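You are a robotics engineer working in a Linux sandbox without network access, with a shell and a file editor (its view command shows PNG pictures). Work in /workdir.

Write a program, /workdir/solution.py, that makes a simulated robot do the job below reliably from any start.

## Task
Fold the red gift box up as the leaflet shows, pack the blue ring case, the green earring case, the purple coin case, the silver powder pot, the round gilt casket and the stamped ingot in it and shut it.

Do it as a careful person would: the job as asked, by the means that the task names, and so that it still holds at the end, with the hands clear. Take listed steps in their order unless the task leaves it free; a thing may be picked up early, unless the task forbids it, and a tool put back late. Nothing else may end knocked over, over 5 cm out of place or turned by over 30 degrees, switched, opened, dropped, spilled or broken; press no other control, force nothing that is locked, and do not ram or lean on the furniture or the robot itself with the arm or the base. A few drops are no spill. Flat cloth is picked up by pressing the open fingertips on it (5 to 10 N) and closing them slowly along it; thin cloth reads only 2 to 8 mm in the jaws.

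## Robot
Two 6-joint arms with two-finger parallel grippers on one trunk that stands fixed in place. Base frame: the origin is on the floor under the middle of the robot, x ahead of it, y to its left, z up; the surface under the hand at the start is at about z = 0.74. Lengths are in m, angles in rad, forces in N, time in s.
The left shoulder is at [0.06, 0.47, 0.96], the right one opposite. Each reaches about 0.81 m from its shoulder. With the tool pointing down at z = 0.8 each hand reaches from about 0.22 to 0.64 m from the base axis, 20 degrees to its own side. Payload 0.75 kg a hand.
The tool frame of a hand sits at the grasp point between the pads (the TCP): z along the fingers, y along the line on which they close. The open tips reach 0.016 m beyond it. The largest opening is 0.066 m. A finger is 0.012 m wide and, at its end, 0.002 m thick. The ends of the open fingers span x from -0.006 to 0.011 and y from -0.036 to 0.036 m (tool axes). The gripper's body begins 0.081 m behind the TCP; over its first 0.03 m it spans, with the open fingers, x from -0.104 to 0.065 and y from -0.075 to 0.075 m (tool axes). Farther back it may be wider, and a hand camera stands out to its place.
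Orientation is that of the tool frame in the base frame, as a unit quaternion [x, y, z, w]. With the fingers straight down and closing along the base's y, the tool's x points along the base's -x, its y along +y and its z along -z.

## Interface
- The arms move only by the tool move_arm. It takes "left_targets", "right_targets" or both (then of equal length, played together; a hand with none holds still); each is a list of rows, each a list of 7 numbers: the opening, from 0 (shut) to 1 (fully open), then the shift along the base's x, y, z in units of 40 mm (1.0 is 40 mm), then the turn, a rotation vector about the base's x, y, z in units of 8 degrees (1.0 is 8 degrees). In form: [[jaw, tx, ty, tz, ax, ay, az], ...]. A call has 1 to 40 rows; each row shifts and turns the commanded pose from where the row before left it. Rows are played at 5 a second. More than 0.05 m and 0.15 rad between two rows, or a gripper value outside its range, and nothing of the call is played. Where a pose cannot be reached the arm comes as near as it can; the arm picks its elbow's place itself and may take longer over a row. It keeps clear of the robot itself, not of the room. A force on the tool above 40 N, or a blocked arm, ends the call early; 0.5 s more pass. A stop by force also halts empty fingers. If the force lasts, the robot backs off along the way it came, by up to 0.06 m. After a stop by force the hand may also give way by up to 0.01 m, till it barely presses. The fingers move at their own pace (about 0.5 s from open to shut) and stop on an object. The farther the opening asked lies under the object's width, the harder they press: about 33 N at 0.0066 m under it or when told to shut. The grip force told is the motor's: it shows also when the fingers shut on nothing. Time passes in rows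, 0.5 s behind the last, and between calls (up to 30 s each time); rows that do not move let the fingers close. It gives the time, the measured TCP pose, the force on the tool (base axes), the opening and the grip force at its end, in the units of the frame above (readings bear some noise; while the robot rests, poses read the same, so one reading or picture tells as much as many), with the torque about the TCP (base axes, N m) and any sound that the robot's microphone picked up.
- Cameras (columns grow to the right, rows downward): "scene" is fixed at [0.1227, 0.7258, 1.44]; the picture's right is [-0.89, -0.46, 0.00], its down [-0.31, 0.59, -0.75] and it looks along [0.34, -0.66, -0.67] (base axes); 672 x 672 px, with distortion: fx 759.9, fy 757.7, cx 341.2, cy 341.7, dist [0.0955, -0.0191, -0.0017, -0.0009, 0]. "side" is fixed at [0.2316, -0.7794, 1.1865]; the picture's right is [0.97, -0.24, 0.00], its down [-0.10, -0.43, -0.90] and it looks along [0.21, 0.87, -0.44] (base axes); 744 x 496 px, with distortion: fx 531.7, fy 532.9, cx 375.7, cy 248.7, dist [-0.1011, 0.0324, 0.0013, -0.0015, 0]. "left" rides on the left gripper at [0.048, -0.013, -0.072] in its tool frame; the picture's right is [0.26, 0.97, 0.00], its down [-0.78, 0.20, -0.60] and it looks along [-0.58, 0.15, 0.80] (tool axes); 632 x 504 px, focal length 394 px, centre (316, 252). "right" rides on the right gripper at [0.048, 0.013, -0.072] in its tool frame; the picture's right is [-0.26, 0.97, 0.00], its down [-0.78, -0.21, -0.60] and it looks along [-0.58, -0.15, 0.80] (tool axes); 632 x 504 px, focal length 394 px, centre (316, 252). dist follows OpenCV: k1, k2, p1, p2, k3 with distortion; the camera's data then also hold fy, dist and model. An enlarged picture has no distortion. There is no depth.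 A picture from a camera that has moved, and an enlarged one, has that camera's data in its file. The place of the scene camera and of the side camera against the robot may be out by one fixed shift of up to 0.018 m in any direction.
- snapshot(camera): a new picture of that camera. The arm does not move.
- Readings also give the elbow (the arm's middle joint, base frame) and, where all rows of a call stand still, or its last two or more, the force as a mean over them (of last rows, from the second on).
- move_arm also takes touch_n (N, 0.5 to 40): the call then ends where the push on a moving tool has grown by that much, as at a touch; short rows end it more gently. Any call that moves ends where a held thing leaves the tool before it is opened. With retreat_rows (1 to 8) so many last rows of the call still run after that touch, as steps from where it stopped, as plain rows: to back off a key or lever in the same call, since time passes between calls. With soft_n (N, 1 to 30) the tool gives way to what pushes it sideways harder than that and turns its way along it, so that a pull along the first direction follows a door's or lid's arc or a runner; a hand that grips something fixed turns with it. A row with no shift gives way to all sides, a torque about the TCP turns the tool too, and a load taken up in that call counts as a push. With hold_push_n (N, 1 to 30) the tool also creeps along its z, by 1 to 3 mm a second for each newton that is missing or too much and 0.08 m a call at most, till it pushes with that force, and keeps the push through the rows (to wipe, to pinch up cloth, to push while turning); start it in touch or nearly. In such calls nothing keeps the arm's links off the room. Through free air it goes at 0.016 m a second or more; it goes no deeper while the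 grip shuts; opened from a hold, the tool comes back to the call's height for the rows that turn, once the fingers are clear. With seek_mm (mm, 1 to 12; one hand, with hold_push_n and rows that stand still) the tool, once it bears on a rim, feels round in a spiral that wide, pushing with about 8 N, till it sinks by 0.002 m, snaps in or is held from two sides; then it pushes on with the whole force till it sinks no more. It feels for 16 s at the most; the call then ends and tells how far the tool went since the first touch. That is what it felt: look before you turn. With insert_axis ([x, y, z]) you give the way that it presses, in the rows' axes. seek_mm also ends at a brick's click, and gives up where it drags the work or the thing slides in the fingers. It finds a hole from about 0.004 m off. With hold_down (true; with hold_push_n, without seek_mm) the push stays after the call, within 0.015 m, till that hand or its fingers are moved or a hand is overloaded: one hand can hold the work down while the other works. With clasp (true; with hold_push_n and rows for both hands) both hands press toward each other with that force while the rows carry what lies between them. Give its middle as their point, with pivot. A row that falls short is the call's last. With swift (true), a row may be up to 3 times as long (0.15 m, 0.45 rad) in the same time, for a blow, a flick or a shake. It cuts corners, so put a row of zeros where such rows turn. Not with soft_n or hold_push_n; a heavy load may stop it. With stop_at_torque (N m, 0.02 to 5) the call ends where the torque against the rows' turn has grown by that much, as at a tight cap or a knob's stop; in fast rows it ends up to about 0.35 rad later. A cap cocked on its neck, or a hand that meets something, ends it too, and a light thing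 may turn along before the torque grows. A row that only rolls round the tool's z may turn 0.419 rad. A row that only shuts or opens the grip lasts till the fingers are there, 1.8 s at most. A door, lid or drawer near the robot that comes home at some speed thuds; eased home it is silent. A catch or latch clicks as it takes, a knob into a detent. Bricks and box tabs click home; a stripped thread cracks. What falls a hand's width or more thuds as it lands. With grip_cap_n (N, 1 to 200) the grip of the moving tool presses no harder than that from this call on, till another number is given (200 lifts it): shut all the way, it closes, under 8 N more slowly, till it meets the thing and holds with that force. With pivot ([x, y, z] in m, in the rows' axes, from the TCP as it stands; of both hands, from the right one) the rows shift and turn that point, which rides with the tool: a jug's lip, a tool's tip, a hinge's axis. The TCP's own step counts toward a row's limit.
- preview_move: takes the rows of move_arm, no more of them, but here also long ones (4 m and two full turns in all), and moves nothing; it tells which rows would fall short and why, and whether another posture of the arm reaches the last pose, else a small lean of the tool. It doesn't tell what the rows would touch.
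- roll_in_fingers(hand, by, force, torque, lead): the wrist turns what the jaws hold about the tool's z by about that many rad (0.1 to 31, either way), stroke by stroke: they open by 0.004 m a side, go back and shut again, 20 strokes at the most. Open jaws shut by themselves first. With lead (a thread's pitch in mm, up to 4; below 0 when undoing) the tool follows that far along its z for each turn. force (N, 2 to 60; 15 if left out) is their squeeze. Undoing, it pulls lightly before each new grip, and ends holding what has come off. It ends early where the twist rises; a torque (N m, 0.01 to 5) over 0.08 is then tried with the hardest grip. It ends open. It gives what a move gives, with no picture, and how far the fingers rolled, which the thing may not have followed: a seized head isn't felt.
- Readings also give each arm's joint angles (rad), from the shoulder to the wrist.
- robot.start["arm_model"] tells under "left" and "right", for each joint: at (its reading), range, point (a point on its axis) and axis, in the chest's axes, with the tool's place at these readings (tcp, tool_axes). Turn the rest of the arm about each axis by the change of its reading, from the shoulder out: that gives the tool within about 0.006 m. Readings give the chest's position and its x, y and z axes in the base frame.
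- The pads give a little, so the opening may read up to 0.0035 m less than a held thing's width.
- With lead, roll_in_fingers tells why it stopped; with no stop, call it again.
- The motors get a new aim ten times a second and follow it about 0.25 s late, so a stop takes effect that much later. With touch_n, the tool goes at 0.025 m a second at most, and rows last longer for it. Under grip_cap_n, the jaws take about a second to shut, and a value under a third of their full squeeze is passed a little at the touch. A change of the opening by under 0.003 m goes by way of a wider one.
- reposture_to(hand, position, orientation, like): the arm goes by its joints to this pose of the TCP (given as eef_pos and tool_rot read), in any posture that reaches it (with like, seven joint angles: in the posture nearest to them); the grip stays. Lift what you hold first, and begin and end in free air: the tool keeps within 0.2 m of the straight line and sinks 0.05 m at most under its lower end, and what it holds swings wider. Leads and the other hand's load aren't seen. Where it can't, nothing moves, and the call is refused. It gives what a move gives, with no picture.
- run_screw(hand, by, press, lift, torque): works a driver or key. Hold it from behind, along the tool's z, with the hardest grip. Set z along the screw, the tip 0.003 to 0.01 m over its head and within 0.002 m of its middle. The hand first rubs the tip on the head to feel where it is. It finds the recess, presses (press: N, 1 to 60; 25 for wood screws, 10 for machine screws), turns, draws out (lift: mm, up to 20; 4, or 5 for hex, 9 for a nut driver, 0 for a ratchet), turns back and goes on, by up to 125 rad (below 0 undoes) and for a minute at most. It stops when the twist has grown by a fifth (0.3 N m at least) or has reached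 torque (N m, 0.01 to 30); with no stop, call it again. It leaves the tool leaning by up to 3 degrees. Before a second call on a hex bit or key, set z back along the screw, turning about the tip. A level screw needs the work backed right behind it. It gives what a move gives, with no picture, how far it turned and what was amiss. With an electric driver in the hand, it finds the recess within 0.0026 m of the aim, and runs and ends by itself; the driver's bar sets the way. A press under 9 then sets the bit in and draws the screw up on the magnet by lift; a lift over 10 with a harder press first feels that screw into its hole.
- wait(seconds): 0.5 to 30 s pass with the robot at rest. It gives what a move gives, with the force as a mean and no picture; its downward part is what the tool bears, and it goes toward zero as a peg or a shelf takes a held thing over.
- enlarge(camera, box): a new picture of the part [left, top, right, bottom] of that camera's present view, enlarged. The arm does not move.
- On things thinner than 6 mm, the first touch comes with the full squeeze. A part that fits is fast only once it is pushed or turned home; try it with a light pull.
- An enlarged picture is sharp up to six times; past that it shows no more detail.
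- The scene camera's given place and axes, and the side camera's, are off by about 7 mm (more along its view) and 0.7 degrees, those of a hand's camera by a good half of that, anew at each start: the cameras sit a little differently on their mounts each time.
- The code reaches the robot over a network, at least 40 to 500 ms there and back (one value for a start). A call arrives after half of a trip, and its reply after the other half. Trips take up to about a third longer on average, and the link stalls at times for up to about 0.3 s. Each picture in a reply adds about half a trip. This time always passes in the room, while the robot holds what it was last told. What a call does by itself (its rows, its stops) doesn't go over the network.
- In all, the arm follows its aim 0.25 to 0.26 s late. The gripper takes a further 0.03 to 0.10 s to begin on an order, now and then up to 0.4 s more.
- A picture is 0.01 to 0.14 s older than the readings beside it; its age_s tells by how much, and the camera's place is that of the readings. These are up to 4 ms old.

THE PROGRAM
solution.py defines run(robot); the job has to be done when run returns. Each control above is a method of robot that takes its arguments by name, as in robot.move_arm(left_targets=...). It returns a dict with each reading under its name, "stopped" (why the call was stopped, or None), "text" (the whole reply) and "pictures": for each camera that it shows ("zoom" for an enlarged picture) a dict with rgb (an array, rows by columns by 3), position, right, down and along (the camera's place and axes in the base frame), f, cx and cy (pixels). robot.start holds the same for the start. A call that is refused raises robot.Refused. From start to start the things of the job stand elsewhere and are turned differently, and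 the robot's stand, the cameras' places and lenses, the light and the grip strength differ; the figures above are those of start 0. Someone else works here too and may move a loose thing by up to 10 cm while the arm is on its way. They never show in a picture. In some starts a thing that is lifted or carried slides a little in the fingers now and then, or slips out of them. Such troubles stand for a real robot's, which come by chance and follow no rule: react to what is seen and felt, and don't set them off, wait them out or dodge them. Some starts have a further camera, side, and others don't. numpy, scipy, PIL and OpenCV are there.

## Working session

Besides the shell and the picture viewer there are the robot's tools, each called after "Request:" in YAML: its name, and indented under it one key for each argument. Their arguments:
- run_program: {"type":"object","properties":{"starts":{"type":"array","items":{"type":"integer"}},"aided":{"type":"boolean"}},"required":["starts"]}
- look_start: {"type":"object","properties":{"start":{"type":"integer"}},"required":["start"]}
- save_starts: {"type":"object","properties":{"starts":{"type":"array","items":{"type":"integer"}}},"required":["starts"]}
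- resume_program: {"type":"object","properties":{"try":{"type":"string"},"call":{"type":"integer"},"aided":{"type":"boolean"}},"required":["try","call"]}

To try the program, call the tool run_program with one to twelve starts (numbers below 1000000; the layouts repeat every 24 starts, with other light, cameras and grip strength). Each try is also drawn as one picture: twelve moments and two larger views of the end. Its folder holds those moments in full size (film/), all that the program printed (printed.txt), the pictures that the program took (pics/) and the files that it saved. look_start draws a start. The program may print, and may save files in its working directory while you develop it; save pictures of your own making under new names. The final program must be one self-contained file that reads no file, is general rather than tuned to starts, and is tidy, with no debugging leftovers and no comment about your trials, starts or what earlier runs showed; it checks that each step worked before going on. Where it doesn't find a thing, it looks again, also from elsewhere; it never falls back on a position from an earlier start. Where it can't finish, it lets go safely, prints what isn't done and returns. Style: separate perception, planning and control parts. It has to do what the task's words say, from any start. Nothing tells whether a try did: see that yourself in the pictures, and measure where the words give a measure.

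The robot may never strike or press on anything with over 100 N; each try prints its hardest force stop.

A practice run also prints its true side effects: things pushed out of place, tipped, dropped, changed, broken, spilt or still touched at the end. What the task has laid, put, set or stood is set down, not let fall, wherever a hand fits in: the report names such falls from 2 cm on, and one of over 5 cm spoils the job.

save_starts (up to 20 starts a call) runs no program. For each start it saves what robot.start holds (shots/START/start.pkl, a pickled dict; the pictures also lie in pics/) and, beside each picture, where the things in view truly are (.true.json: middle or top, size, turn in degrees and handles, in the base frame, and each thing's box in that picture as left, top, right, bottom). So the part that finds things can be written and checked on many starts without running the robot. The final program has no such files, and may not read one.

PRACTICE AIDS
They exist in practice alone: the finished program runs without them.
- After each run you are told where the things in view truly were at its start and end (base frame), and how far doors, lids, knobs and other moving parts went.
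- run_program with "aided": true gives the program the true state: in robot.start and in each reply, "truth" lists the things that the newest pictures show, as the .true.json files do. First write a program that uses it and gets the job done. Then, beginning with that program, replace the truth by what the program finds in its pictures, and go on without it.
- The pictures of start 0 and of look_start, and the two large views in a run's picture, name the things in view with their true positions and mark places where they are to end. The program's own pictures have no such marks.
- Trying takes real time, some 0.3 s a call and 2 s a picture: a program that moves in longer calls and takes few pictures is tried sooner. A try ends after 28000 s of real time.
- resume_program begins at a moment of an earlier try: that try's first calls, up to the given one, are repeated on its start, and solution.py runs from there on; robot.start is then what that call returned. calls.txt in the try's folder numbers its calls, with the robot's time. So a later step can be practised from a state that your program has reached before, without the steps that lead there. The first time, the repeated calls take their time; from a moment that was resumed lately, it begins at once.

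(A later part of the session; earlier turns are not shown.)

```bash
cd /workdir && cat fin/3_planning.py
```

```text
# ======================================================================================================================
# Planning. A pose is (place of the fingertips, tool axes) in the base frame.
# ======================================================================================================================

def outward(hand, place):
    """The level direction from a hand's shoulder to a place."""
    return unit((place - shoulder(hand)) * [1, 1, 0])


def reaches(est, hand, poses):
    """Whether a hand reaches all these poses with some reach to spare."""
    for tips, axes in poses:
        q = est.joints(hand, tips, axes)
        if q is None or q[1] > 1.16 or est.joints(hand, tips + 0.014 * outward(hand, tips), axes) is None:
            return False
    return True


def pulled_in(est, hand, tips, axes):
    """The pose, drawn toward the shoulder as far as it takes to reach it."""
    for back in np.arange(0, 0.2, 0.005):
        if reaches(est, hand, [(tips - back * outward(hand, tips), axes)]):
            return tips - back * outward(hand, tips), axes
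    return tips, axes


def card_height(est):
    return max(outline[:, 2].max() for outline in panel_outlines(est.angles))


# ---- Places to rest and to look from

BOX_VIEWS = ((45, 75, 0, 0.27), (75, 62, 45, 0.24), (20, 62, -60, 0.24), (45, 88, 60, 0.22))
TABLE_VIEWS = ((0.30, 0.30, -25, 100, 0), (0.42, 0.42, 0, 95, 50), (0.44, 0.22, -30, 92, -55),
               (0.27, 0.40, 0, 105, 0), (0.42, 0.33, -10, 100, 0), (0.42, 0.16, -30, 100, -30),
               (0.33, 0.20, -35, 105, 80), (0.35, 0.48, 5, 100, -70), (0.42, 0.50, 5, 100, 0))


def home_pose(hand):
    return np.array([0.33, 0.36 * SIDE[hand], 0.95]), aim(-20 * SIDE[hand], 80)


def box_view(est, hand, point, azimuth, pitch, roll, distance):
    """The pose from which a hand's camera sees a point from this distance."""
    axes = aim(-azimuth * SIDE[hand], pitch, -roll * SIDE[hand])
    mount_axes, mount_place = est.mount(hand)
    return pulled_in(est, hand, point - axes @ (mount_axes[:, 2] * distance + mount_place - TIP), axes)


def table_view(hand, x, y, azimuth, pitch, roll):
    return np.array([x, y * SIDE[hand], 0.97]), aim(azimuth * SIDE[hand], pitch, roll * SIDE[hand])


# ---- Where the box is to stand for each piece of work

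Station = namedtuple('Station', 'pose slack')


def plan_stations(edge):
    """Near flaps are worked with their edge beyond the table's, the rest where the arms reach them upright."""
    stations = {
        'side-': (edge + 0.118, 0.06, 0.012, 0.03, 4),
        'side+': (0.405, 0.06, 0.012, 0.02, 5),
        'back ears': (0.395, 0.05, 0.012, 0.015, 3.5),
        'front': (0.405, -0.06, 0.012, 0.015, 3.5),
        'wing-': (edge + 0.113, 0.0, 0.008, 0.02, 1.7),
        'lid': (0.41, 0.0, 0.012, 0.02, 3.5),
    }
    return {name: Station(np.array([x, y, 0.0]), np.array([dx, dy, np.radians(yaw)]))
            for name, (x, y, dx, dy, yaw) in stations.items()}


def stands_at(est, station, leeway=1.0):
    return np.all(np.abs(est.box - station.pose) <= station.slack * leeway)


def moved_with(pose, start, end):
    """Where a pose goes when the box goes from one (x, y, yaw) to another."""
    turned = rot_z(end[2] - start[2])
    return np.r_[end[:2], 0] + turned @ (pose[0] - np.r_[start[:2], 0]), turned @ pose[1]


# ---- Grips on the card

Line = namedtuple('Line', 'at out width along')
CREASES = {
    'side+': Line((96.6, 0), (1, 0), 46.4, 40), 'side-': Line((-96.6, 0), (-1, 0), 46.4, 40),
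    'wing+': Line((92, 194), (1, 0), 38.5, 8), 'wing-': Line((-92, 194), (-1, 0), 38.5, 8),
    'flap': Line((0, 244), (0, 1), 38.5, 20), 'inner': Line((0, -119.5), (0, -1), 49.5, 10),
    'front': Line((0, -69), (0, -1), 47, 0),
}


class Grip:
    """Tool poses astride a line on the card, for a tool that leans along that line toward its shoulder.

    The inner fingertip is their pivot. A tilt above 0 brings the outer finger up over the line.
    """

    def __init__(self, est, hand, line, lean):
        self.est, self.hand, self.line, self.lean = est, hand, line, lean
        self.out = est.way(*line.out)
        self.axis = np.cross(self.out, UP)
        middle = est.at(*line.at, THICK)
        self.homeward = self.axis * np.sign(self.axis @ (shoulder(hand) - middle))
        self.origin = middle + self.homeward * line.along / 1000
        upright, aside = heading(lean)
        along, x = -UP * upright - self.homeward * aside, self.homeward * upright - UP * aside
        self.axes = np.stack([x, np.cross(along, x), along], 1)

    def anew(self):
        """The same grip where the box is now known to be."""
        return Grip(self.est, self.hand, self.line, self.lean)

    def pivot(self, inset):
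        return self.origin - self.out * inset / 1000

    def pose(self, inset, gap, tilt, lift=0.0):
        """The inner fingertip stands inset mm inside the line and lift mm over the card."""
        tilted = turn(self.axis * np.radians(tilt))
        middle = tilted @ (self.out * gap / 2 - self.axes[:, 0] * 5 * np.sign(self.lean))
        heel = 1.8 * max(0.0, np.sin(np.radians(tilt)))
        return self.pivot(inset) + (middle + UP * (lift + heel)) / 1000, tilted @ self.axes

    def key(self, y, z, gap, tilt):
        """For a line along X: the inner fingertip is at Y and at this height over the table."""
        return self.pose((self.line.at[1] - y) * self.line.out[1], gap, tilt, z - THICK)

    def astride(self, angle, depth):
        """The fingertips are so far down a flap that stands at this angle."""
        run, rise = heading(angle) * (self.line.width - depth)
        return self.pose(-run, 0, angle - 90, rise - THICK / 2)

    def lookout(self):
        tips, axes = self.pose(55, WIDE, 0, 105)
        return tips + self.homeward * 0.04, axes

    def settle(self, tips, inset, gap, tilt):
        """Takes the place where the fingertips have come to stand as that of this pose."""
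        self.origin = self.origin + np.clip(tips - self.pose(inset, gap, tilt)[0], -0.004, 0.004)


def choose_grip(est, name, poses, hands=tuple(SIDE), least=0):
    """The most upright grip on a crease with which a hand reaches all of poses(grip)."""
    for lean in range(least, 40, 2):
        for hand in hands:
            grip = Grip(est, hand, CREASES[name], lean)
            if reaches(est, hand, poses(grip)):
                return grip
    raise Failed(f'no hand reaches the {name}')


def choose_hold(est, hand, at, least, height=0.0):
    """A grip and a tilt for shut fingertips that hold the card down, leaning out of the other hand's way."""
    for tilt, lean in sorted(((t, l) for t in range(least, 50, 4) for l in range(0, 30, 4)), key=np.linalg.norm):
        grip = Grip(est, hand, Line(at, (0, SIDE[hand]), 0, 0), lean)
        grip.origin = grip.origin + UP * height / 1000
        if reaches(est, hand, [grip.pose(0, 0, -tilt, lift) for lift in (0, 60)]):
            return grip, -tilt
    raise Failed(f'the {hand} hand cannot hold the card down')


def crease_poses(grip):
    return [grip.pose(10, 62, -4), grip.pose(10, 62, 0, 55), grip.pose(14, 38, 50), grip.pose(44, 30, 42),
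            grip.pose(44, WIDE, 0, 55)]


def flap_reach(width, angle):
    """How far beyond its crease (mm) a flap's edge stands."""
    return heading(angle) @ [width, THICK / 2]


def prised(width, rest, inset, level, tilt):
    """For a flap pinched between its edge and the card inside its crease, at the tilt level, and then tilted:
    its angle, the inner fingertip's inset and the gap."""
    rise = np.degrees(np.arctan2(width * np.sin(np.radians(rest)) - THICK / 2, inset + flap_reach(width, rest))) - level
    inside, chord = inset * np.interp(tilt, [15, 45], [1, 0.4]), np.radians(rise + tilt)
    angle = chord + np.arcsin(inside / width * np.sin(chord))
    span = inside * np.cos(chord) + width * np.cos(angle - chord)
    return np.degrees(angle), inside, span * np.cos(np.radians(rise)) - 1


def wrap_gap(width, inset, angle, tilt):
    """The gap at which the outer finger touches a flap at this angle."""
    (run, rise), (upright, aside), along = heading(angle), heading(tilt), np.linspace(0, width, 60)
    x = inset + along * run + THICK / 2 * rise
    z = along * rise - THICK / 2 * (1 + run) - 1.8 * aside
    across, up = x * upright + z * aside, z * upright - x * aside
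    return across[up >= min(0, up.max())].max()


def ear_pose(est, name, angle, flip, lean, back=0.0):
    """The fingers pinch an ear from above; lean is in the ear's plane and back (mm) is along the fingers."""
    sign, end = (1 if name[-1] == '+' else -1), (1 if name.startswith('back') else -1)
    axes, shift = panel_poses({PANELS[name].parent: 87, name: angle})[name]
    tool = rot_z(est.box[2]) @ axes @ rot_z(np.radians(lean)) @ frame([-sign, 0, 0], flip * UP)
    place = axes @ [sign * 122.6, 104 if end > 0 else -108, THICK / 2] + shift * 1000
    return est.at(*place) - tool[:, 2] * back / 1000, tool


def choose_ear_turn(est, hand, name, start, end):
    """Gives pose(angle, back) for turning an ear between these angles within the wrist's range."""
    leans = range(-24, 25, 6)
    ways = [(flip, first, last) for flip in (1, -1) for first in leans for last in leans]
    for flip, first, last in sorted(ways, key=lambda w: abs(w[1] - w[2]) + 0.4 * (abs(w[1]) + abs(w[2]))):
        def pose(angle, back=0.0):
            return ear_pose(est, name, angle, flip, np.interp(angle, [70, 157], [first, last]), back)

        poses = [pose(angle) for angle in np.linspace(start, end, 7)]
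        if reaches(est, hand, poses + [pose(start, 70), pose(90, 70)]):
            postures = np.array([est.joints(hand, *p) for p in poses])
            if np.abs(np.diff(postures, axis=0)).max() < 1 and np.abs(postures[:, 5]).max() < 2.98:
                return pose
    raise Failed(f'the {name} is out of reach')


def choose_drag(est, hand, spot, end):
    """The first and last pose of a fingertip that drags the blank by this spot (mm) to a new pose."""
    start = est.at(*spot, THICK)
    finish = moved_with((start, np.eye(3)), est.box, end)[0]
    x, y, _ = outward(hand, (start + finish) / 2)
    for pitch in range(80, 50, -3):
        axes = aim(np.degrees(np.arctan2(y, x)), pitch)
        if reaches(est, hand, [(place + UP * z, axes) for place in (start, finish) for z in (0, 0.08)]):
            return start, finish, axes
    raise Failed('the blank is out of reach')


# ---- Paths across the box, as keys (Y, height, gap, tilt) for the inner fingertip

def between(keys, stride):
    """Keys filled in so that none is more than about stride mm from the one before."""
    keys, path = np.array(keys, float), []
    for a, b in zip(keys, keys[1:]):
        y, z, gap, tilt = np.abs(b - a)
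        path += list(np.linspace(a, b, int(max(np.hypot(y, z), gap / 1.5, tilt * 1.2) / stride) + 2)[1:])
    return path


def by_outer_finger(y, z, gap, tilt, outside=-1):
    """The key at which the outer fingertip is at this Y and height."""
    run, rise = heading(tilt) * gap
    return y - outside * run, z - rise, gap, tilt


def on_inner_wall(top, inner, down, tilt, spare=0.0):
    """The inner fingertip is so far down the inner wall while the outer finger backs the front wall."""
    strip, wall = heading(top)[::-1], heading(top + inner)[::-1]
    y, z = np.array([-69, 48.5]) + 7 * strip + down * wall + THICK / 2 * np.array([-wall[1], wall[0]])
    return y, z, (y + 70.5) / np.cos(np.radians(tilt)) + spare, tilt


def on_lid(back, lid, along, gap, tilt):
    """The lower fingertip is on the lid's outside, so far from its hinge."""
    wall, cover = heading(back), heading(back + lid)
    y, z = np.array([69, THICK / 2]) + 47 * wall + along * cover + THICK / 2 * np.array([cover[1], -cover[0]])
    return by_outer_finger(y, z, gap, tilt, 1)


PLOUGH = [by_outer_finger(y, z, 30, -42) for y, z in (
    (-182, 34), (-180, 6), (-154, 6), (-149, 26), (-139, 47), (-120, 69), (-96, 82), (-70, 87), (-64, 87))]
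PLOUGH_BACK = [PLOUGH[-1]] + [by_outer_finger(y, z, 30, -42) for y, z in ((-100, 85), (-135, 80), (-178, 78))]
TIGHT_ENTRY = [(-156, 98, 30, -42), (-140, 44, 0, -42), (-122, 42, 0, -42), (-104, 49, 0, -42), (-86, 60, 20, -42),
               on_inner_wall(0, 20, 10, -40, 25)]
TIGHT_ROLL = [TIGHT_ENTRY[-1], on_inner_wall(40, 22, 11, -36, 12), on_inner_wall(75, 25, 12, -24, 4),
              on_inner_wall(95, 40, 13, -10), on_inner_wall(92, 58, 17, -4)]
LOOSE_ENTRY = [by_outer_finger(y, z, WIDE, tilt) for y, z, tilt in (
    (-150, 75, -50), (-130, 24, -52), (-104, 22, -54), (-92, 31, -54), (-80, 38, -54), (-71, 41, -52))]
LOOSE_ROLL = [LOOSE_ENTRY[-1], on_inner_wall(55, 15, 30, -48), on_inner_wall(70, 30, 24, -36),
              on_inner_wall(85, 42, 21, -20), on_inner_wall(90, 60, 21, -6)]
ROLL_END = [on_inner_wall(86, 72, 27, -1), on_inner_wall(82, 80, 36, 0)]
LID_ENTRY = [by_outer_finger(y, z, WIDE, -52, 1) for y, z in ((275, 90), (262, 7), (225, 7))]
LID_UP = [LID_ENTRY[-1], on_lid(14, 2, 98, WIDE, -52), on_lid(28, 9, 94, WIDE, -52), on_lid(44, 19, 92, WIDE, -52),
          on_lid(62, 30, 93, 60, -52), on_lid(77, 42, 97, 50, -50), on_lid(88, 54, 102, 46, -48)]
LID_DOWN = [LID_UP[-1], on_lid(90, 63, 104, 36, -46), on_lid(90, 72, 105, 14, -43), on_lid(90, 80, 106, 0, -40)]
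LID_HOME = [LID_DOWN[-1], on_lid(90, 86, 108, 0, -38), on_lid(90, 90.5, 110, 0, -36)]


def lid_lift_pose(grip, flap, angle, top, back=0.0):
    """The fingers pinch the flap while lid and back wall rise as one to this angle, of top at the most."""
    tilt = flap - 90 + angle * (top - 12) / top
    y, z = np.array([69, THICK / 2]) + 175 * heading(angle) + (20 + back) * heading(tilt + 90)
    return grip.key(y, z, 0, tilt)


# ---- Moving the things

SLOTS = {'blue ring case': (50, 26), 'green earring case': (0, 33), 'purple coin case': (50, -23),
         'silver powder pot': (-50, 26), 'round gilt casket': (-50, -23), 'stamped ingot': (0, -20)}
GRIP_HEIGHT, HOVER = 0.006, 0.052


class Hold(namedtuple('Hold', 'place closing lean gap')):
    """How the fingers stand round a thing on its floor: they close along this heading and lean about it."""

    def pose(self, lift=0.0):
        along = np.r_[heading(self.closing), 0]
        return self.place + UP * (GRIP_HEIGHT + lift), frame(turn(along * np.radians(self.lean)) @ -UP, along)


Transfer = namedtuple('Transfer', 'hand pick put')


def in_box_frame(est, points):
    return (np.asarray(points)[..., :2] - est.box[:2]) @ rot_z(est.box[2])[:2, :2] * 1000


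def floor_under(est, at):
    """The height of what a thing lies on: the table, or card that lies flat on it."""
    point = tuple(in_box_frame(est, at) / 1000)
    flat = [outline for outline in panel_outlines(est.angles) if outline[:, 2].max() < 0.008]
    on_card = any(cv2.pointPolygonTest(outline[:, :2].astype(np.float32), point, False) > 0 for outline in flat)
    return TABLE + on_card * THICK / 1000


def obstacles(est, table, name):
    """Points on the standing card and on the other things."""
    card = place_marks(panel_poses(est.angles), slice(None))[0]
    points = [card[card[:, 2] > 0.012] @ rot_z(est.box[2]).T + est.at(0, 0)]
    for other in table.items.values():
        if other.name != name:
            corners = other.at + footprint(ITEMS[other.name], other.yaw)
            rim = np.linspace(corners, np.roll(corners, 1, 0), 6).reshape(-1, 2)
            points.append(np.c_[rim, np.full(len(rim), TABLE + ITEMS[other.name].height / 1000)])
    return np.vstack(points)


def fouls(hold, points):
    """Whether any of the points lies in or between the fingers, or in the gripper's body."""
    tips, axes = hold.pose()
    x, y, back = ((points - tips) @ axes * [1000, 1000, -1000]).T
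    fingers = (back > -2) & (np.abs(x) < 7 + 0.36 * back) & (np.abs(y) < hold.gap / 2 + 2 + 0.42 * back)
    return np.any(fingers | (back > 90) & (x > -112) & (x < 68) & (np.abs(y) < 80))


class Mover:
    """Plans how one thing is picked up and set down, clear of everything else."""

    def __init__(self, est, table, item, wrists):
        self.est, self.table, self.item, self.wrists = est, table, item, wrists
        self.kind = ITEMS[item.name]
        self.points, self.clutter = obstacles(est, table, item.name), table.clutter()

    def cost(self, hand, hold, wrist):
        """How awkward a hold is for a hand whose wrist comes from this angle; infinite if it cannot be had."""
        poses = [hold.pose(lift) for lift in (0, 0.065)]
        if not reaches(self.est, hand, poses) or fouls(hold, self.points):
            return np.inf
        roll = self.est.joints(hand, *poses[0])[5]
        body = poses[0][0] + (np.linspace(BODY, BODY[[2, 3, 6, 7, 0, 1, 4, 5]], 5).reshape(-1, 3) - TIP) @ poses[0][1].T
        crowding = self.clutter[self.table.cells(body)].mean()
        return np.inf if abs(roll) > 2.9 else 2 * abs(roll) + 2 * abs(roll - wrist) + 150 * crowding + (WIDE - hold.gap) / 4

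    def picks(self, hand, lean):
        kind, place = self.kind, np.r_[self.item.at, floor_under(self.est, self.item.at)]
        stride = 15 if kind.round else 90 if kind.length == kind.width else 180
        holds = [Hold(place, closing, lean, gap) for gap in (WIDE, kind.width + 12)
                 for closing in np.degrees(self.item.yaw) + np.arange(90, 450, stride)]
        return [(self.cost(hand, hold, self.wrists[hand]), hold) for hold in holds]

    def plan(self, targets, closings, most_lean):
        """The cheapest transfer to the first of the targets that can be had, or None."""
        picks = {(hand, lean): min(self.picks(hand, lean), key=lambda option: option[0])
                 for hand in SIDE for lean in range(-most_lean, most_lean + 1, 4)}
        for target in targets:
            options = []
            for (hand, lean), (cost, pick) in picks.items():
                for closing in closings if np.isfinite(cost) else ():
                    put = Hold(target, closing, lean, self.kind.width + 8)
                    options.append((cost + abs(lean) + self.cost(hand, put, 0), Transfer(hand, pick, put)))
            cost, transfer = min(options, key=lambda option: option[0], default=(np.inf, None))
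            if np.isfinite(cost):
                return transfer
        return None

    def into_box(self):
        closing = np.degrees(self.est.box[2])
        return self.plan([self.est.at(*SLOTS[self.item.name], THICK)], (closing, closing + 180), 16)

    def aside(self, margin):
        """To the nearest bare spot that is within easy reach and this far from the work (a map of distances)."""
        grid, size = self.table.GRID, radius(self.kind)
        free = (margin > size + 0.03) & (self.table.room() > size + 0.02)
        for other in self.table.items.values():
            free &= np.linalg.norm(grid[..., :2] - other.at, axis=-1) > 0.08
        hand = 'left' if self.item.at[1] > self.est.box[1] else 'right'
        span = np.linalg.norm((grid - shoulder(hand))[..., :2], axis=-1)
        free &= (span > 0.28) & (span < 0.55) & ((grid[..., 1] - self.est.box[1]) * SIDE[hand] > 0)
        spots = grid[::2, ::2][free[::2, ::2]]
        spots = spots[np.argsort(np.linalg.norm(spots[:, :2] - self.item.at, axis=1))[:40]]
        return self.plan(spots, range(0, 360, 30), 44)


def work_margin(table, route):
    """For each cell of the table's grid: its distance from what card and fingers sweep along this route."""
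    outlines = [outline[:, :2] for outline in panel_outlines({})]
    fingers = np.array(rectangle(-35, 35, -225, -160)) / 1000
    swept = [outline @ rot_z(pose[2])[:2, :2].T + pose[:2] for a, b in zip(route, route[1:])
             for pose in np.linspace(a, b, 8) for outline in outlines]
    swept += [fingers + pose[:2] for pose in route[1:]]
    mask = filled(table.votes.shape, [((outline - table.GRID[0, 0, :2]) / table.CELL)[:, ::-1] for outline in swept])
    return cv2.distanceTransform((mask == 0).astype(np.uint8), cv2.DIST_L2, 5) * table.CELL
```

```bash
cd /workdir && sed -n 1,345p fin/4_control.py
```

```text
# ======================================================================================================================
# Control
# ======================================================================================================================

Step = namedtuple('Step', 'gap place axes')
NO_PUSH = np.zeros(3)


class Hand:
    """Turns fingertip poses into steps for one arm, allowing for sag, joint friction and the push that is asked for.

    The methods that give steps go on from where the steps before them have left the goal.
    """
    LOWEST = np.maximum(JOINT_LOW + 0.01, [-np.inf, -np.inf, ELBOW_KINK + 0.1, -np.inf, -np.inf, -np.inf])

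    def __init__(self, name, est, reply):
        self.name, self.est = name, est
        self.read(reply)
        self.goal, self.command, self.gap = self.q, self.reading, WIDE
        self.sense = np.zeros(6)  # the way in which each joint last moved
        self.bias = np.zeros(6)  # the learnt miss of each joint
        self.strain = np.zeros(6)  # how far the work is felt to push each joint back
        self.load = np.zeros(6)  # the wrench that is asked for, about the base's origin
        self.slack = False  # a stop has taken its push away
        self.bias_in_step = None  # the bias from before a stop put the command out of step

    def read(self, reply):
        place, quaternion, joints, torque, opening = (
            np.array(reply[f'{self.name}_{key}']) for key in ('eef_pos', 'tool_rot', 'joint angles', 'wrist_torque', 'opening'))
        self.reading = place, Rotation.from_quat(quaternion).as_matrix()
        finer, joints = inverse(self.name, *self.reading), np.delete(joints, 2)
        self.q = joints if finer is None or np.abs(finer - joints).max() > 0.05 else finer
        self.torque, self.opening = torque, float(opening) * 1000

    def pose(self):
        return self.est.tips(self.name, self.q)

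    def aimed(self):
        return self.est.tips(self.name, self.goal)

    def posture(self, tips, axes):
        q = self.est.joints(self.name, tips, axes)
        if q is None:
            raise Failed(f'the {self.name} hand cannot reach {np.round(tips, 3)}')
        return q

    def play(self, postures, gap=None, push=None, at=None):
        """Steps through these postures. By the last one the hand is to push so (N), at the fingertips or at a point."""
        gaps = np.broadcast_to(self.gap if gap is None else gap, len(postures))
        last = self.load
        if push is not None:
            last = np.r_[push, np.cross(self.est.tips(self.name, postures[-1])[0] if at is None else at, push)]
        steps = []
        for q, opening, load in zip(postures, gaps, np.linspace(self.load, last, len(postures) + 1)[1:]):
            self.sense = np.clip(self.sense + (q - self.goal) / 0.0005, -1, 1)
            self.goal = q
            wrench = np.r_[load[:3], load[3:] - np.cross(self.est.tool(self.name, q)[0], load[:3])]
            give = DEADBAND * self.sense - sag(self.name, q) + jacobian(self.name, q).T @ wrench / STIFFNESS
            told = np.clip(q + give + self.strain - self.bias, self.LOWEST, JOINT_HIGH - 0.006)
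            steps.append(Step(float(opening), *forward(self.name, told)))
        self.gap, self.load = steps[-1].gap, last
        return steps

    def stay(self, rows, **how):
        return self.play([self.goal] * rows, **how)

    def path(self, poses, **how):
        return self.play([self.posture(*pose) for pose in poses], **how)

    def line(self, tips, axes=None, speed=0.1, rows=None, **how):
        start, turned = self.aimed()
        swing = np.zeros(3) if axes is None else rotvec(axes @ turned.T)
        rows = rows or int(max(np.linalg.norm(tips - start) / (0.2 * speed), np.linalg.norm(swing) / 0.12)) + 1
        return self.path([(start + (tips - start) * u, turn(swing * u) @ turned) for u in np.arange(1, rows + 1) / rows], **how)

    def shift(self, offset, **how):
        return self.line(self.aimed()[0] + offset, **how)

    def glide(self, tips, axes, **how):
        """A straight way for the fingertips on which the tool turns as the joints would turn it."""
        (start, _), last = self.aimed(), self.posture(tips, axes)
        swing = np.abs(last - self.goal)
        rows = int(max(np.linalg.norm(tips - start) / 0.032, (swing[0] + swing[3] + swing[5]) / 0.2, swing.max() / 0.11)) + 1
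        postures = []
        for place, q in zip(np.linspace(start, tips, rows + 1)[1:], np.linspace(self.goal, last, rows + 1)[1:]):
            straight = self.est.joints(self.name, place, self.est.tips(self.name, q)[1])
            postures.append(q if straight is None else straight)
        return self.play(postures, **how)

    def travel(self, tips, axes, gap=None):
        """Steps to a pose by way of a height at which the fingers clear the card."""
        def raised(place, turned):
            height = TABLE + max(0.075, card_height(self.est) + 0.035)
            if place[2] >= height:
                return place, turned
            return pulled_in(self.est, self.name, np.r_[place[:2], height], turned)

        return self.line(*raised(*self.aimed())) + self.glide(*raised(tips, axes), gap=gap) + self.line(tips, axes)

    def feel(self, before, most):
        """Works out from the lag how hard the work pushes back (most N at the most), for the next steps to allow for."""
        lag, moved = self.goal - self.q + DEADBAND * self.sense + self.strain, self.q - before
        ran = np.abs(moved) > 0.002
        self.strain = np.where(ran, lag - DEADBAND * np.sign(moved), np.clip(self.strain, lag - DEADBAND, lag + DEADBAND))
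        self.sense = np.where(ran, np.sign(moved), (lag - self.strain) / DEADBAND)
        force = np.linalg.solve(jacobian(self.name, self.q)[:3, :3].T, (STIFFNESS * self.strain)[:3])
        self.strain = np.r_[self.strain[:3] * most / max(most, np.linalg.norm(force)), np.clip(self.strain[3:], -0.05, 0.05)]
        self.goal = self.q

    def relax(self):
        """Goes on from where the arm is, with no allowance for a push back."""
        self.goal, self.strain = self.q, np.zeros(6)


class Arms:
    """Plays steps on the robot and takes its pictures."""

    def __init__(self, robot, est):
        self.robot, self.est = robot, est
        self.hands = {name: Hand(name, est, robot.start) for name in SIDE}
        self.left, self.right = self.hands.values()
        self.clicks = 0

    def read(self, reply):
        self.clicks += 'click' in reply['text']
        for hand in self.hands.values():
            hand.read(reply)
        return reply

    def wait(self, seconds):
        self.read(self.robot.wait(seconds=seconds))

    @staticmethod
    def rows(steps):
        """The rows of move_arm for each hand, and for each row the number of the step that it leads to."""
        rows, owners, reached = {hand: [] for hand in steps}, [], {hand: hand.command for hand in steps}
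        for k in range(max(map(len, steps.values()))):
            now = {hand: own[min(k, len(own) - 1)] for hand, own in steps.items()}
            moves = {hand: (step.place - reached[hand][0], rotvec(step.axes @ reached[hand][1].T)) for hand, step in now.items()}
            parts = int(max(max(np.linalg.norm(s) / 0.049, np.linalg.norm(t) / 0.148) for s, t in moves.values())) + 1
            owners += [k] * parts
            for hand, (shift, swing) in moves.items():
                row = np.r_[np.clip(now[hand].gap / WIDE, 0, 1), shift / parts / 0.04, swing / parts / np.radians(8)]
                rows[hand] += [row.tolist()] * parts
                reached[hand] = now[hand][1:]
        return rows, owners

    def move(self, steps, learn=False, **options):
        """Plays each hand's steps, together, and tells whether they ran to their end.

        With learn, the end is in free air, so that what an arm then misses is its own error.
        """
        moving = list(steps)
        while True:
            steps = {**{hand: hand.stay(1) for hand in self.hands.values() if hand.slack}, **steps}
            rows, owners = self.rows(steps)
            count = len(owners) if len(owners) <= 40 else owners.index(owners[40])
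            reply = self.read(self.robot.move_arm(**{f'{hand.name}_targets': own[:count] for hand, own in rows.items()}, **options))
            if reply['stopped']:
                for hand in self.hands.values():
                    hand.command, hand.slack = hand.reading, hand not in moving
                    hand.bias_in_step = hand.bias if hand.bias_in_step is None else hand.bias_in_step
                row = re.search(r'row (\d+)', reply['text'])
                if 'held thing' not in reply['stopped'] or not row:
                    for hand in moving:
                        hand.relax()
                        hand.load = np.zeros(6)
                    return False
                going_on = owners[min(int(row.group(1)), count) - 1]
            else:
                for hand, own in steps.items():
                    hand.command, hand.slack = own[min(owners[count - 1], len(own) - 1)][1:], False
                if count == len(owners):
                    break
                going_on = owners[count]
            steps = {hand: own[min(going_on, len(own) - 1):] for hand, own in steps.items()}
        for hand in moving if learn else ():
            hand.bias = hand.bias + 0.7 * np.clip(hand.q - hand.goal, -0.03, 0.03)
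        return True

    def go(self, steps, **options):
        """A move through free air, which nothing may stop."""
        if not self.move(steps, learn=True, **options):
            raise Failed('an arm has met something on its way')

    def follow(self, hand, poses, gaps, most, chunk=2, exact=False):
        """Leads the fingertips along poses in short calls, making up for their lag under a load of up to most N."""
        gaps = np.broadcast_to(gaps, len(poses))
        for first in [*range(0, len(poses), chunk)] + [len(poses) - 1] * 3 * exact:
            before = hand.q
            if not self.move({hand: hand.path(poses[first:first + chunk], gap=gaps[first:first + chunk])}):
                return False
            hand.feel(before, most)
            if first + chunk >= len(poses) and np.linalg.norm(hand.pose()[0] - poses[-1][0]) < 0.0012:
                break
        return True

    def repose(self, hand, pose):
        """Sends an arm to a pose by its joints, which also puts its command in step again."""
        q, before = hand.posture(*pose), hand.q
        place, axes = forward(hand.name, q)
        reply = self.read(self.robot.reposture_to(hand=hand.name, position=place.tolist(), like=np.insert(q, 2, 0).tolist(),
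                                                  orientation=Rotation.from_matrix(axes).as_quat().tolist()))
        if reply['stopped']:
            raise Failed(f'the {hand.name} arm has met something on its way')
        hand.goal, hand.command, hand.sense, hand.load, hand.slack = q, (place, axes), np.sign(q - before), np.zeros(6), False
        if hand.bias_in_step is not None:
            hand.bias, hand.bias_in_step = hand.bias_in_step, None

    def park(self, *hands):
        away = [hand for hand in hands or self.hands.values() if np.linalg.norm(hand.aimed()[0] - home_pose(hand.name)[0]) > 0.03]
        if away:
            self.go({hand: hand.travel(*home_pose(hand.name), gap=WIDE) for hand in away})
        for hand in hands or self.hands.values():
            if hand.bias_in_step is not None:
                self.repose(hand, home_pose(hand.name))

    def picture(self, hand):
        est, other = self.est, self.left if hand is self.right else self.right
        view = View(self.robot.snapshot(camera=hand.name)['pictures'][hand.name])
        est.see_fingers(hand.name, view, hand.opening)
        if hand.name in est.fingers_seen:
            view.mask_robot(est.mount(hand.name), hand.opening, est.camera(hand.name, hand.q), arm_balls(other.name, other.q))
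        return view

    def sight(self, hand):
        return TableView(self.picture(hand), self.est.camera(hand.name, hand.q))


# ---- Keeping track of the box

def recognise(est, hand, view, options=None):
    """Fits the box to a picture, searching ever more widely."""
    if est.see_box(hand.name, hand.q, view, options):
        return True
    est.disturb(0.008, 3)
    return est.see_box(hand.name, hand.q, view, options)


def locate(arms, hand, options=None, point=(0, 20, 0), here=True):
    """Looks at the box from where the hand is, and then from other places until a picture bears the estimate out."""
    est = arms.est
    if here and recognise(est, hand, arms.picture(hand), options):
        return
    last = est.box
    for place in BOX_VIEWS:
        arms.go({hand: hand.travel(*box_view(est, hand.name, est.at(*point), *place), gap=WIDE)})
        view = arms.picture(hand)
        if recognise(est, hand, view, options):
            return
        shots = [(view, est.camera(hand.name, hand.q))]
        est.disturb(0.004, 2, find_box(shots, est.angles, last, 0.13, last[2] + np.radians(np.arange(-42, 43, 3))))
        if est.see_box(hand.name, hand.q, view, options):
            return
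        est.disturb(0, 0, last)
    raise Failed('the box cannot be made out')


def any_angle(hinge):
    return [{hinge: angle} for angle in range(0, 127, 7)]


def hold_down(arms, hand, at, tilt, force, height=0.0, lean=NO_PUSH):
    """Presses the card down with the shut fingertips, and leaves them pressing."""
    grip, tilt = choose_hold(arms.est, hand.name, at, tilt, height)
    arms.go({hand: hand.travel(*grip.pose(0, 0, tilt, 8), gap=0)}, grip_cap_n=30)
    landed = arms.move({hand: hand.line(*grip.pose(0, 0, tilt), rows=2, push=-UP * 7)})
    grip.settle(hand.pose()[0], 0, 0, tilt)
    if not (landed and arms.move({hand: hand.line(*grip.pose(0, 0, tilt), rows=1, push=lean - UP * force)})):
        raise Failed('the card cannot be held down')


def let_go(arms, *hands):
    for hand in hands:
        hand.relax()
    arms.move({hand: hand.shift(UP * 0.003, rows=1, push=NO_PUSH) + hand.shift(UP * 0.05) for hand in hands})


def slide(arms, to):
    """Drags the flat blank to a new pose under one fingertip of each hand."""
    est, spots = arms.est, {arms.left: (0, 180), arms.right: (0, -92)}
    drags = {hand: choose_drag(est, hand.name, spot, to) for hand, spot in spots.items()}
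    arms.go({hand: hand.travel(start + UP * 0.008, axes, gap=0) for hand, (start, _, axes) in drags.items()}, grip_cap_n=30)
    if arms.move({hand: hand.line(start, rows=2, push=-UP * 8) for hand, (start, _, _) in drags.items()}):
        landed, steps = {hand: hand.pose()[0] for hand in spots}, {}
        rows = int(max(np.linalg.norm(end - start) for start, end, _ in drags.values()) / 0.009) + 3
        for hand, (start, end, axes) in drags.items():
            way = [(landed[hand] + moved_with((start, axes), est.box, pose)[0] - start, axes)
                   for pose in np.linspace(est.box, to, rows + 1)[1:]]
            steps[hand] = hand.path(way[:2], push=unit(end - start) * 3 - UP * 10) + hand.path(way[2:] + way[-1:])
        arms.move(steps)
        left, right = (drags[hand][0] + hand.pose()[0] - landed[hand] for hand in spots)
        yaw = np.arctan2(right[0] - left[0], left[1] - right[1])
        est.disturb(0.008, 2, np.r_[right[:2] - rot_z(yaw)[:2, :2] @ spots[arms.right] / 1000, yaw])
    let_go(arms, *spots)
    arms.go({hand: hand.travel(*box_view(est, hand.name, est.at(*spot), *BOX_VIEWS[0]), gap=WIDE) for hand, spot in spots.items()})
    for hand in spots:
        locate(arms, hand)


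def carry(arms, to):
    """Slides the box to a new pose, holding it by its near side wall."""
    est = arms.est
    angle = est.angles['side-']
    grip = choose_grip(est, 'side-', lambda g: [moved_with(g.astride(angle, depth), est.box, pose)
                                                for depth in (20, -50) for pose in (est.box, to)])
    hand = arms.hands[grip.hand]
    arms.go({hand: hand.travel(*grip.lookout(), gap=WIDE)}, grip_cap_n=30)
    locate(arms, hand)
    grip = grip.anew()
    arms.go({hand: hand.travel(*grip.astride(angle, -10), gap=40)})
    if arms.move({hand: hand.line(*grip.astride(angle, 20)) + hand.stay(3, gap=0)}):
        start = hand.pose()
        rows = int(max(np.linalg.norm(moved_with(start, est.box, to)[0] - start[0]) / 0.012, abs(to[2] - est.box[2]) / 0.05)) + 1
        arms.move({hand: hand.path([moved_with(start, est.box, pose) for pose in np.linspace(est.box, to, rows + 1)[1:]])})
        end = hand.pose()
        yaw = rotvec(end[1] @ start[1].T)[2]
        est.disturb(0.004, 2, np.r_[(end[0] + rot_z(yaw) @ (est.at(0, 0) - start[0]))[:2], est.box[2] + yaw])
    arms.move({hand: hand.stay(2, gap=30) + hand.shift(-hand.pose()[1][:, 2] * 0.05)})
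    arms.go({hand: hand.travel(*grip.anew().lookout(), gap=WIDE)})
    locate(arms, hand)


def bring(arms, station, leeway=1.0):
    """Moves the box until it stands at a station."""
    for _ in range(4):
        if stands_at(arms.est, station, leeway):
            return
        arms.park()
        (carry if arms.est.angles['side-'] > 60 else slide)(arms, station.pose)
        arms.park()
    if not stands_at(arms.est, station, 2 * leeway):
        raise Failed('the box cannot be moved to where it can be worked')


# ---- Creasing a flap that lies on the table

def land(arms, grip, inset, gap, tilt):
    """Sets the open fingers down astride a flap, lightly."""
    hand = arms.hands[grip.hand]
    landed = arms.move({hand: hand.line(*grip.pose(inset, gap, tilt), rows=2, push=-UP * 10, at=grip.pivot(inset - 6))})
    grip.settle(hand.pose()[0], inset, gap, tilt)
    return landed
```

```bash
cd /workdir && sed -n 346,690p fin/4_control.py
```

```text
def leave(arms, grip, inset):
    """Unloads the fingers, opens them and lifts them off a flap."""
    hand = arms.hands[grip.hand]
    for _ in range(3):
        hand.relax()
        gap = hand.opening
        tilt, wider = np.degrees(rotvec(hand.pose()[1] @ grip.axes.T) @ grip.axis), min(WIDE, gap + 14)
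        grip.settle(hand.pose()[0], inset, gap, tilt)
        steps = hand.line(*grip.pose(inset, gap, tilt, 3), rows=1, push=NO_PUSH)
        steps += hand.line(*grip.pose(inset, wider, tilt, 6), rows=2, gap=wider)
        if arms.move({hand: steps + hand.line(*grip.pose(inset, wider, 0, 55), speed=0.12, gap=WIDE)}, grip_cap_n=30):
            return
        arms.move({hand: hand.shift(UP * 0.012)})
    raise Failed('the fingers do not come off the card')


def prise(arms, grip, rest, trim):
    """Pinches a low flap between its edge and the card inside its crease and tilts it up. Gives the angle reached."""
    hand, width = arms.hands[grip.hand], grip.line.width
    edge = flap_reach(width, rest)
    inset = min(11 if rest < 8 else 14, 59.5 - edge)
    gap = inset + edge + 6.5
    level = trim - np.degrees(3 / gap) - 0.8 if rest < 8 else -1.5
    arms.go({hand: hand.travel(*grip.pose(inset, gap, level, 7), gap=gap)}, grip_cap_n=30)
    idle, reached = hand.torque, 0.0
    for _ in range(7):
        landed = land(arms, grip, inset, gap, level)
        lever = (idle - hand.torque) @ grip.axis
        if not landed or lever > 0.08:
            break
        level += 0.7 if lever < -0.3 else 0.45  # the outer finger bears on the table, and must not
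    steps = hand.line(*grip.pose(inset, gap, level), rows=1, push=-UP * 19, at=grip.pivot(inset - 6))
    steps += hand.line(*grip.pose(inset, inset + edge, level), rows=3, gap=0) + hand.stay(1)
    if landed and arms.move({hand: steps}, grip_cap_n=13) and hand.opening > edge - 8:
        tilts = np.linspace(level, 50, 10)[1:]
        angles, insets, gaps = prised(width, rest, inset, level, tilts)
        insets = insets + np.interp(tilts, [level, 5, 40], [0, 2, 6])
        poses = [grip.pose(*key) for key in zip(insets, gaps, tilts)]
        steps = hand.path(poses[:2], gap=gaps[:2] - 12, push=-UP * 19 - grip.out * 4, at=grip.pivot(-14))
        arms.move({hand: steps + hand.path(poses[2:], gap=gaps[2:] - 12)})
        reached, inset = angles[-1], insets[-1]
    leave(arms, grip, inset)
    return reached


def wrap(arms, grip, rest, goal):
    """Closes the outer finger over a raised flap and lays it toward the inner one. Gives the angle reached."""
    hand, width = arms.hands[grip.hand], grip.line.width
    edge = flap_reach(width, rest)
    inset = min(width + 1, 61 - edge)
    angles = np.linspace(rest, min(goal, 146) if inset < width - 12 else goal, 22)[1:]
    tilts = np.interp(angles, [rest, rest + 10, min(rest + 58, 122), 135, 180], [3, 15, 42, 42, 18])
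    gaps = np.array([wrap_gap(width, inset, angle, tilt) for angle, tilt in zip(angles, tilts)])
    arms.go({hand: hand.travel(*grip.pose(inset, WIDE, 0, 7), gap=WIDE)}, grip_cap_n=30)
    if land(arms, grip, inset, WIDE, 0):
        poses, told = [grip.pose(inset, gap, tilt) for gap, tilt in zip(gaps, tilts)], gaps - np.linspace(1, 2, len(gaps))
        steps = hand.line(*grip.pose(inset, WIDE, 0), rows=1, push=-UP * 21, at=grip.pivot(inset - 6))
        steps += hand.line(*grip.pose(inset, inset + edge, 2), rows=1, gap=inset + edge + 3)
        steps += hand.path(poses[:13], gap=told[:13], push=-UP * 23, at=grip.pivot(inset - 10))
        steps += hand.path(poses[13:], gap=told[13:], push=-UP * 26, at=grip.pivot(inset - gaps[-1] / 2))
        if arms.move({hand: steps}):
            arms.wait(4)  # the crease sets
            back = [(tips + UP * 0.003, axes) for tips, axes in poses[:5:-2]]
            arms.move({hand: hand.path(back[:1], push=NO_PUSH) + hand.path(back[1:], gap=gaps[:5:-2][1:])})
    leave(arms, grip, inset)
    return angles[-1]


def rest_of(est, name):
    return est.angles[name] + (est.angles['top'] if name == 'inner' else 0)


def crease(arms, name, station, enough, goal=0):
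    """Works a flap until it rests at enough degrees or more; to stand upright, it is laid over as far as goal."""
    est, hand, trim = arms.est, None, 0.0
    for _ in range(12):
        rest = rest_of(est, name)
        if rest >= enough:
            break
        leeway = 1.0 if hand is None else 1.3 if rest < 33 else 2.5
        if hand is None or not stands_at(est, station, leeway):
            bring(arms, station)
            grip = choose_grip(est, name, crease_poses, least=4)
            hand = arms.hands[grip.hand]
            arms.go({hand: hand.travel(*grip.lookout(), gap=WIDE)})
            locate(arms, hand)
        grip = choose_grip(est, name, crease_poses, [hand.name], grip.lean)
        reached = prise(arms, grip, rest, trim) if rest < 33 else wrap(arms, grip, rest, goal)
        guess = max(rest, rest_after(reached))
        est.disturb(0.007, 2.5)
        if name == 'inner':
            est.expect('top', guess / 6, 2)
        est.expect(name, guess, 30)
        for ear in carried_by([name])[1:] if guess > 75 else ():
            est.expect(ear, -6, 5)
        arms.go({hand: hand.travel(*grip.lookout(), gap=WIDE)})
        locate(arms, hand, any_angle(name), (*grip.line.at, 0))
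        trim = max(trim - 0.4, -1.2)
        if reached == goal and rest_of(est, name) > enough - 6:
            goal, enough = goal + 2, enough - 1
    arms.park()
    if rest_of(est, name) < enough - 3:
        raise Failed(f'the {name} does not stay up')


def fold_ear(arms, hand, name):
    """Pinches an ear and turns it so far in that it springs back to a right angle."""
    est, bend = arms.est, 157
    for _ in range(4):
        rest = est.angles[name]
        if 84 <= rest <= 99:
            return
        end = 80 if rest > 99 else bend
        pose = choose_ear_turn(est, hand.name, name, rest, end)
        arms.go({hand: hand.travel(*pulled_in(est, hand.name, *pose(rest, 75)), gap=WIDE)}, grip_cap_n=12)
        locate(arms, hand)
        rest = est.angles[name]
        arms.go({hand: hand.travel(*pose(rest, 35))})
        if arms.move({hand: hand.line(*pose(rest), gap=40) + hand.stay(4, gap=0)}) and hand.opening < 6:
            if arms.move({hand: hand.path([pose(angle) for angle in np.linspace(rest, end, int(abs(end - rest) / 8) + 2)[1:]])}):
                arms.wait(3)  # the crease sets
                arms.move({hand: hand.path([pose(angle) for angle in np.linspace(end, 88, 9)[1:]])})
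            bend = min(bend + 4, 165)
        arms.move({hand: hand.stay(2, gap=26) + hand.shift(UP * 0.035)})
        arms.go({hand: hand.travel(*pulled_in(est, hand.name, *pose(88, 85)), gap=WIDE) + hand.stay(1)})
        est.disturb(0.004, 1.5)
        est.expect(name, 88, 30)
        est.expect(PANELS[name].parent, est.angles[PANELS[name].parent], 4)
        locate(arms, hand, [{name: angle} for angle in range(-21, 127, 7)])
    if not 80 <= est.angles[name] <= 104:
        raise Failed(f'the {name} does not stay in')


# ---- The front wall

def sweep(hand, grip, keys, stride):
    path = between(keys, stride)
    return hand.path([grip.key(*key) for key in path], gap=[key[2] for key in path])


def trace(arms, grip, keys, stride, most, shut=False, **how):
    path = between(keys, stride)
    gaps = 0 if shut else [key[2] for key in path]
    return arms.follow(arms.hands[grip.hand], [grip.key(*key) for key in path], gaps, most, **how)


def plough_front(arms, grip):
    """Slides a finger under the inner wall and lifts it, and the front wall with it."""
    hand = arms.right
    arms.go({hand: hand.travel(*grip.key(*PLOUGH[0]), gap=PLOUGH[0][2])}, grip_cap_n=40)
    if not all(arms.move({hand: sweep(hand, grip, keys, 7)}) for keys in (PLOUGH[:3], PLOUGH[2:5], PLOUGH[4:])):
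        arms.move({hand: hand.shift(arms.est.way(0, -0.04, 0.02))})
        return False
    return arms.move({hand: sweep(hand, grip, PLOUGH_BACK, 14)})


def squeeze_front(arms, grip):
    """Squeezes the inner wall against the front wall until its tabs are over their slots."""
    hand, (y, z, gap, _) = arms.right, ROLL_END[-1]
    hand.relax()
    arms.move({hand: hand.line(*grip.key(y - gap + 8, z, 9, 0), rows=3, gap=0) + hand.stay(4)}, grip_cap_n=33)
    for tilt in (8, -6):
        if hand.opening > 10.5:
            trace(arms, grip, [(y - gap + 8, z, 9, 0), (y - gap + 7, z - 3, 9, tilt)], 4, 15, shut=True)


def roll_inner_wall(arms, grip, entry, roll):
    """Stands the front wall up and rolls the inner wall over the ears, down to its slots."""
    hand = arms.right
    arms.go({hand: hand.travel(*grip.key(*entry[0]), gap=entry[0][2]) + sweep(hand, grip, entry[:2], 14)}, grip_cap_n=40)
    if trace(arms, grip, entry[1:], 7, 20) and trace(arms, grip, roll + ROLL_END, 4, 20):
        squeeze_front(arms, grip)
    hand.relax()
    arms.move({hand: hand.stay(1, push=NO_PUSH) + hand.shift(arms.est.way(0, 0.004), gap=max(34, hand.opening)) + hand.stay(1)
               + hand.shift(UP * 0.085, gap=WIDE)}, grip_cap_n=30)


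def look_at_front(arms):
    est, bends = arms.est, ((3, 20), (25, 30), (45, 45), (58, 65))
    est.disturb(0.004, 1.5)
    for hinge in ('front', 'top', 'inner'):
        est.expect(hinge, 60, 40)
    options = [{'front': front, 'top': top, 'inner': inner} for front in (0, 18, 36, 50, 65) for top, inner in bends]
    locate(arms, arms.right, options + [{'front': 90, 'top': 82, 'inner': 96}], (0, -70, 20), here=False)


def front_is_fast(est):
    return est.angles['front'] > 82 and est.angles['top'] + est.angles['inner'] > 150


def fold_front(arms, station):
    est, hand = arms.est, arms.right
    for _ in range(4):
        low = est.angles['front'] < 22
        if low:
            crease(arms, 'inner', station, 14)
        bring(arms, station, 2)
        locate(arms, arms.left, here=False)
        hold_down(arms, arms.left, (10, 52), 44, 20, lean=est.way(0, -2))
        entry, roll = (TIGHT_ENTRY, TIGHT_ROLL) if rest_of(est, 'inner') < 60 else (LOOSE_ENTRY, LOOSE_ROLL)
        grip = choose_grip(est, 'front', lambda g: [g.key(*key) for key in PLOUGH + entry + roll + ROLL_END], ['right'])
        arms.go({hand: hand.travel(*grip.key(-170, 110, WIDE, -30), gap=WIDE)})
        locate(arms, hand)
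        if not low or plough_front(arms, grip.anew()):
            roll_inner_wall(arms, grip.anew(), entry, roll)
        let_go(arms, arms.left)
        est.expect('front', 90, 40)
        arms.park()
        look_at_front(arms)
        if front_is_fast(est):
            return
    raise Failed('the tabs of the inner wall do not take')


def seat_tabs(arms):
    """Presses on the top of the front wall, to push the tabs right down into their slots."""
    hand = arms.right
    hold_down(arms, hand, (0, -63), 28, 12, 48.5)
    for force in (20, 27):
        arms.move({hand: hand.stay(2, push=-UP * force) + hand.stay(3)})
    let_go(arms, hand)
    look_at_front(arms)
    arms.park()
    if not front_is_fast(arms.est):
        raise Failed('the inner wall has come loose')


# ---- The lid

def lift_lid(arms):
    """Lifts the lid by its flap so far that it stays off the table and a finger fits under it."""
    est, hand, top = arms.est, arms.left, 55
    flap = est.angles['flap']
    grip = choose_grip(est, 'flap', lambda g: [lid_lift_pose(g, flap, angle, top, back)
                                               for angle, back in ((0, 0), (0, 70), (top, 0), (20, 60))], ['left'])
    arms.go({hand: hand.travel(*grip.lookout(), gap=WIDE)}, grip_cap_n=10)
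    locate(arms, hand)
    grip = grip.anew()

    def arc(start, end, rows):
        return hand.path([lid_lift_pose(grip, flap, angle, top) for angle in np.linspace(start, end, rows + 1)[1:]])

    arms.go({hand: hand.travel(*lid_lift_pose(grip, flap, 0, top, 35), gap=30)})
    if arms.move({hand: hand.line(*lid_lift_pose(grip, flap, 0, top)) + hand.stay(4, gap=0)}):
        arms.move({hand: arc(0, top, 11) + arc(top, 19, 5)})
    arms.move({hand: hand.stay(2, gap=40) + hand.shift(-hand.aimed()[1][:, 2] * 0.06, gap=WIDE)}, grip_cap_n=30)
    est.expect('back', 17, 8)
    est.expect('lid', 5, 5)


def push_lid_over(arms):
    """Pushes the lid up and over. The flap slides down the finger that holds the front wall, into the box."""
    est, left, right = arms.est, arms.left, arms.right
    grip = choose_grip(est, 'flap', lambda g: [g.key(*key) for key in LID_ENTRY + LID_UP + LID_DOWN + LID_HOME], ['left'])
    arms.go({left: left.travel(*grip.key(*LID_ENTRY[0]), gap=WIDE) + sweep(left, grip, LID_ENTRY[:2], 14)})
    tucked = (arms.move({left: sweep(left, grip, LID_ENTRY[1:], 7)}) and trace(arms, grip, LID_UP, 8, 10, chunk=3)
              and trace(arms, grip, LID_DOWN, 5, 12))
    right.relax()
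    arms.move({right: right.shift(est.way(0, -0.002, 0.003), rows=2, push=NO_PUSH) + right.shift(est.way(0, -0.028, 0.009))
               + right.shift(est.way(0, -0.03, 0.04))})
    if tucked and trace(arms, grip, LID_HOME, 4, 15, exact=True):
        left.relax()
        arms.move({left: left.stay(2, push=-UP * 15) + left.stay(15)})
    left.relax()
    arms.move({left: left.stay(2, push=NO_PUSH) + left.shift(est.way(0, 0.002, 0.015), speed=0.03)})
    arms.move({left: left.shift(est.way(0, 0.03, 0.04), speed=0.05) + left.shift(est.way(0, 0.06, 0.07))})


def look_at_lid(arms):
    est = arms.est
    est.disturb(0.005, 2)
    est.expect('back', 75, 40)
    est.expect('lid', 45, 40)
    options = [{'back': back, 'lid': lid} for back in (0, 20, 40, 55, 70, 90) for lid in (0, 20, 40, 55, 70, 80, 90)]
    locate(arms, arms.right, options, (0, 0, 50), here=False)


def lid_is_shut(est):
    return est.angles['back'] > 84 and est.angles['back'] + est.angles['lid'] > 175


# ---- Moving the things

def wrists(arms):
    return {name: hand.goal[5] for name, hand in arms.hands.items()}


def approach(arms, table, name, choose):
    """Brings a hand over a thing and takes a close look. Gives the transfer that choose(mover) plans, or None."""
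    hand = None
    for _ in range(5):
        item = table.items[name]
        transfer = choose(Mover(arms.est, table, item, wrists(arms)))
        if transfer is None:
            return None
        if hand is arms.hands[transfer.hand]:
            (tips, axes), (wanted, turned) = hand.aimed(), transfer.pick.pose(HOVER)
            if np.linalg.norm(tips - wanted) < 0.015 and np.linalg.norm(rotvec(axes @ turned.T)) < 0.3:
                return transfer
        hand = arms.hands[transfer.hand]
        arms.park(arms.left if hand is arms.right else arms.right)
        arms.go({hand: hand.travel(*transfer.pick.pose(HOVER), gap=WIDE)}, grip_cap_n=25)
        table.items[name] = arms.sight(hand).find(name, item.at, (0.06, 0.06), transfer.pick.place[2])
        if table.items[name] is None:
            break
    del table.items[name]
    return None


def shift_thing(arms, table, name, transfer, height):
    """Picks a thing up, carries it at this height and sets it down. Tells whether it has got there in the fingers."""
    hand, (_, pick, put), width = arms.hands[transfer.hand], transfer, ITEMS[name].width

    def holds():
        return width - 7 < hand.opening < width + 4

    del table.items[name]
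    arms.go({hand: hand.line(*pick.pose(0.032), gap=pick.gap)})
    arrived = arms.move({hand: hand.line(*pick.pose(), speed=0.07) + hand.stay(5, gap=0)}) and holds()
    if arrived:
        arms.move({hand: hand.line(*pick.pose(height), speed=0.08)})
        arrived = holds() and arms.move({hand: hand.glide(*put.pose(height)) + hand.stay(1)}, learn=True) and holds()
        if arrived:
            arms.move({hand: hand.line(*put.pose(0.02), speed=0.07) + hand.line(*put.pose(), speed=0.04, push=-UP * 3)})
            arrived = holds() and hand.pose()[0][2] < put.pose(0.012)[0][2]
        if not arrived and hand.opening > 8:
            arms.move({hand: hand.shift(UP * (pick.pose(height)[0][2] - hand.aimed()[0][2]), push=NO_PUSH)
                       + hand.glide(*pick.pose(height))})
            arms.move({hand: hand.line(*pick.pose(), speed=0.04, push=-UP * 3)})
    hand.relax()
    arms.move({hand: hand.stay(3, gap=min(WIDE, max(hand.opening, width) + 8), push=NO_PUSH)
               + hand.shift(-hand.aimed()[1][:, 2] * 0.06)})
    if arrived:
        yaw = np.radians(put.closing + 90)
        table.items[name] = Sighting(name, put.place[:2], yaw, 1.0)
    return arrived
```

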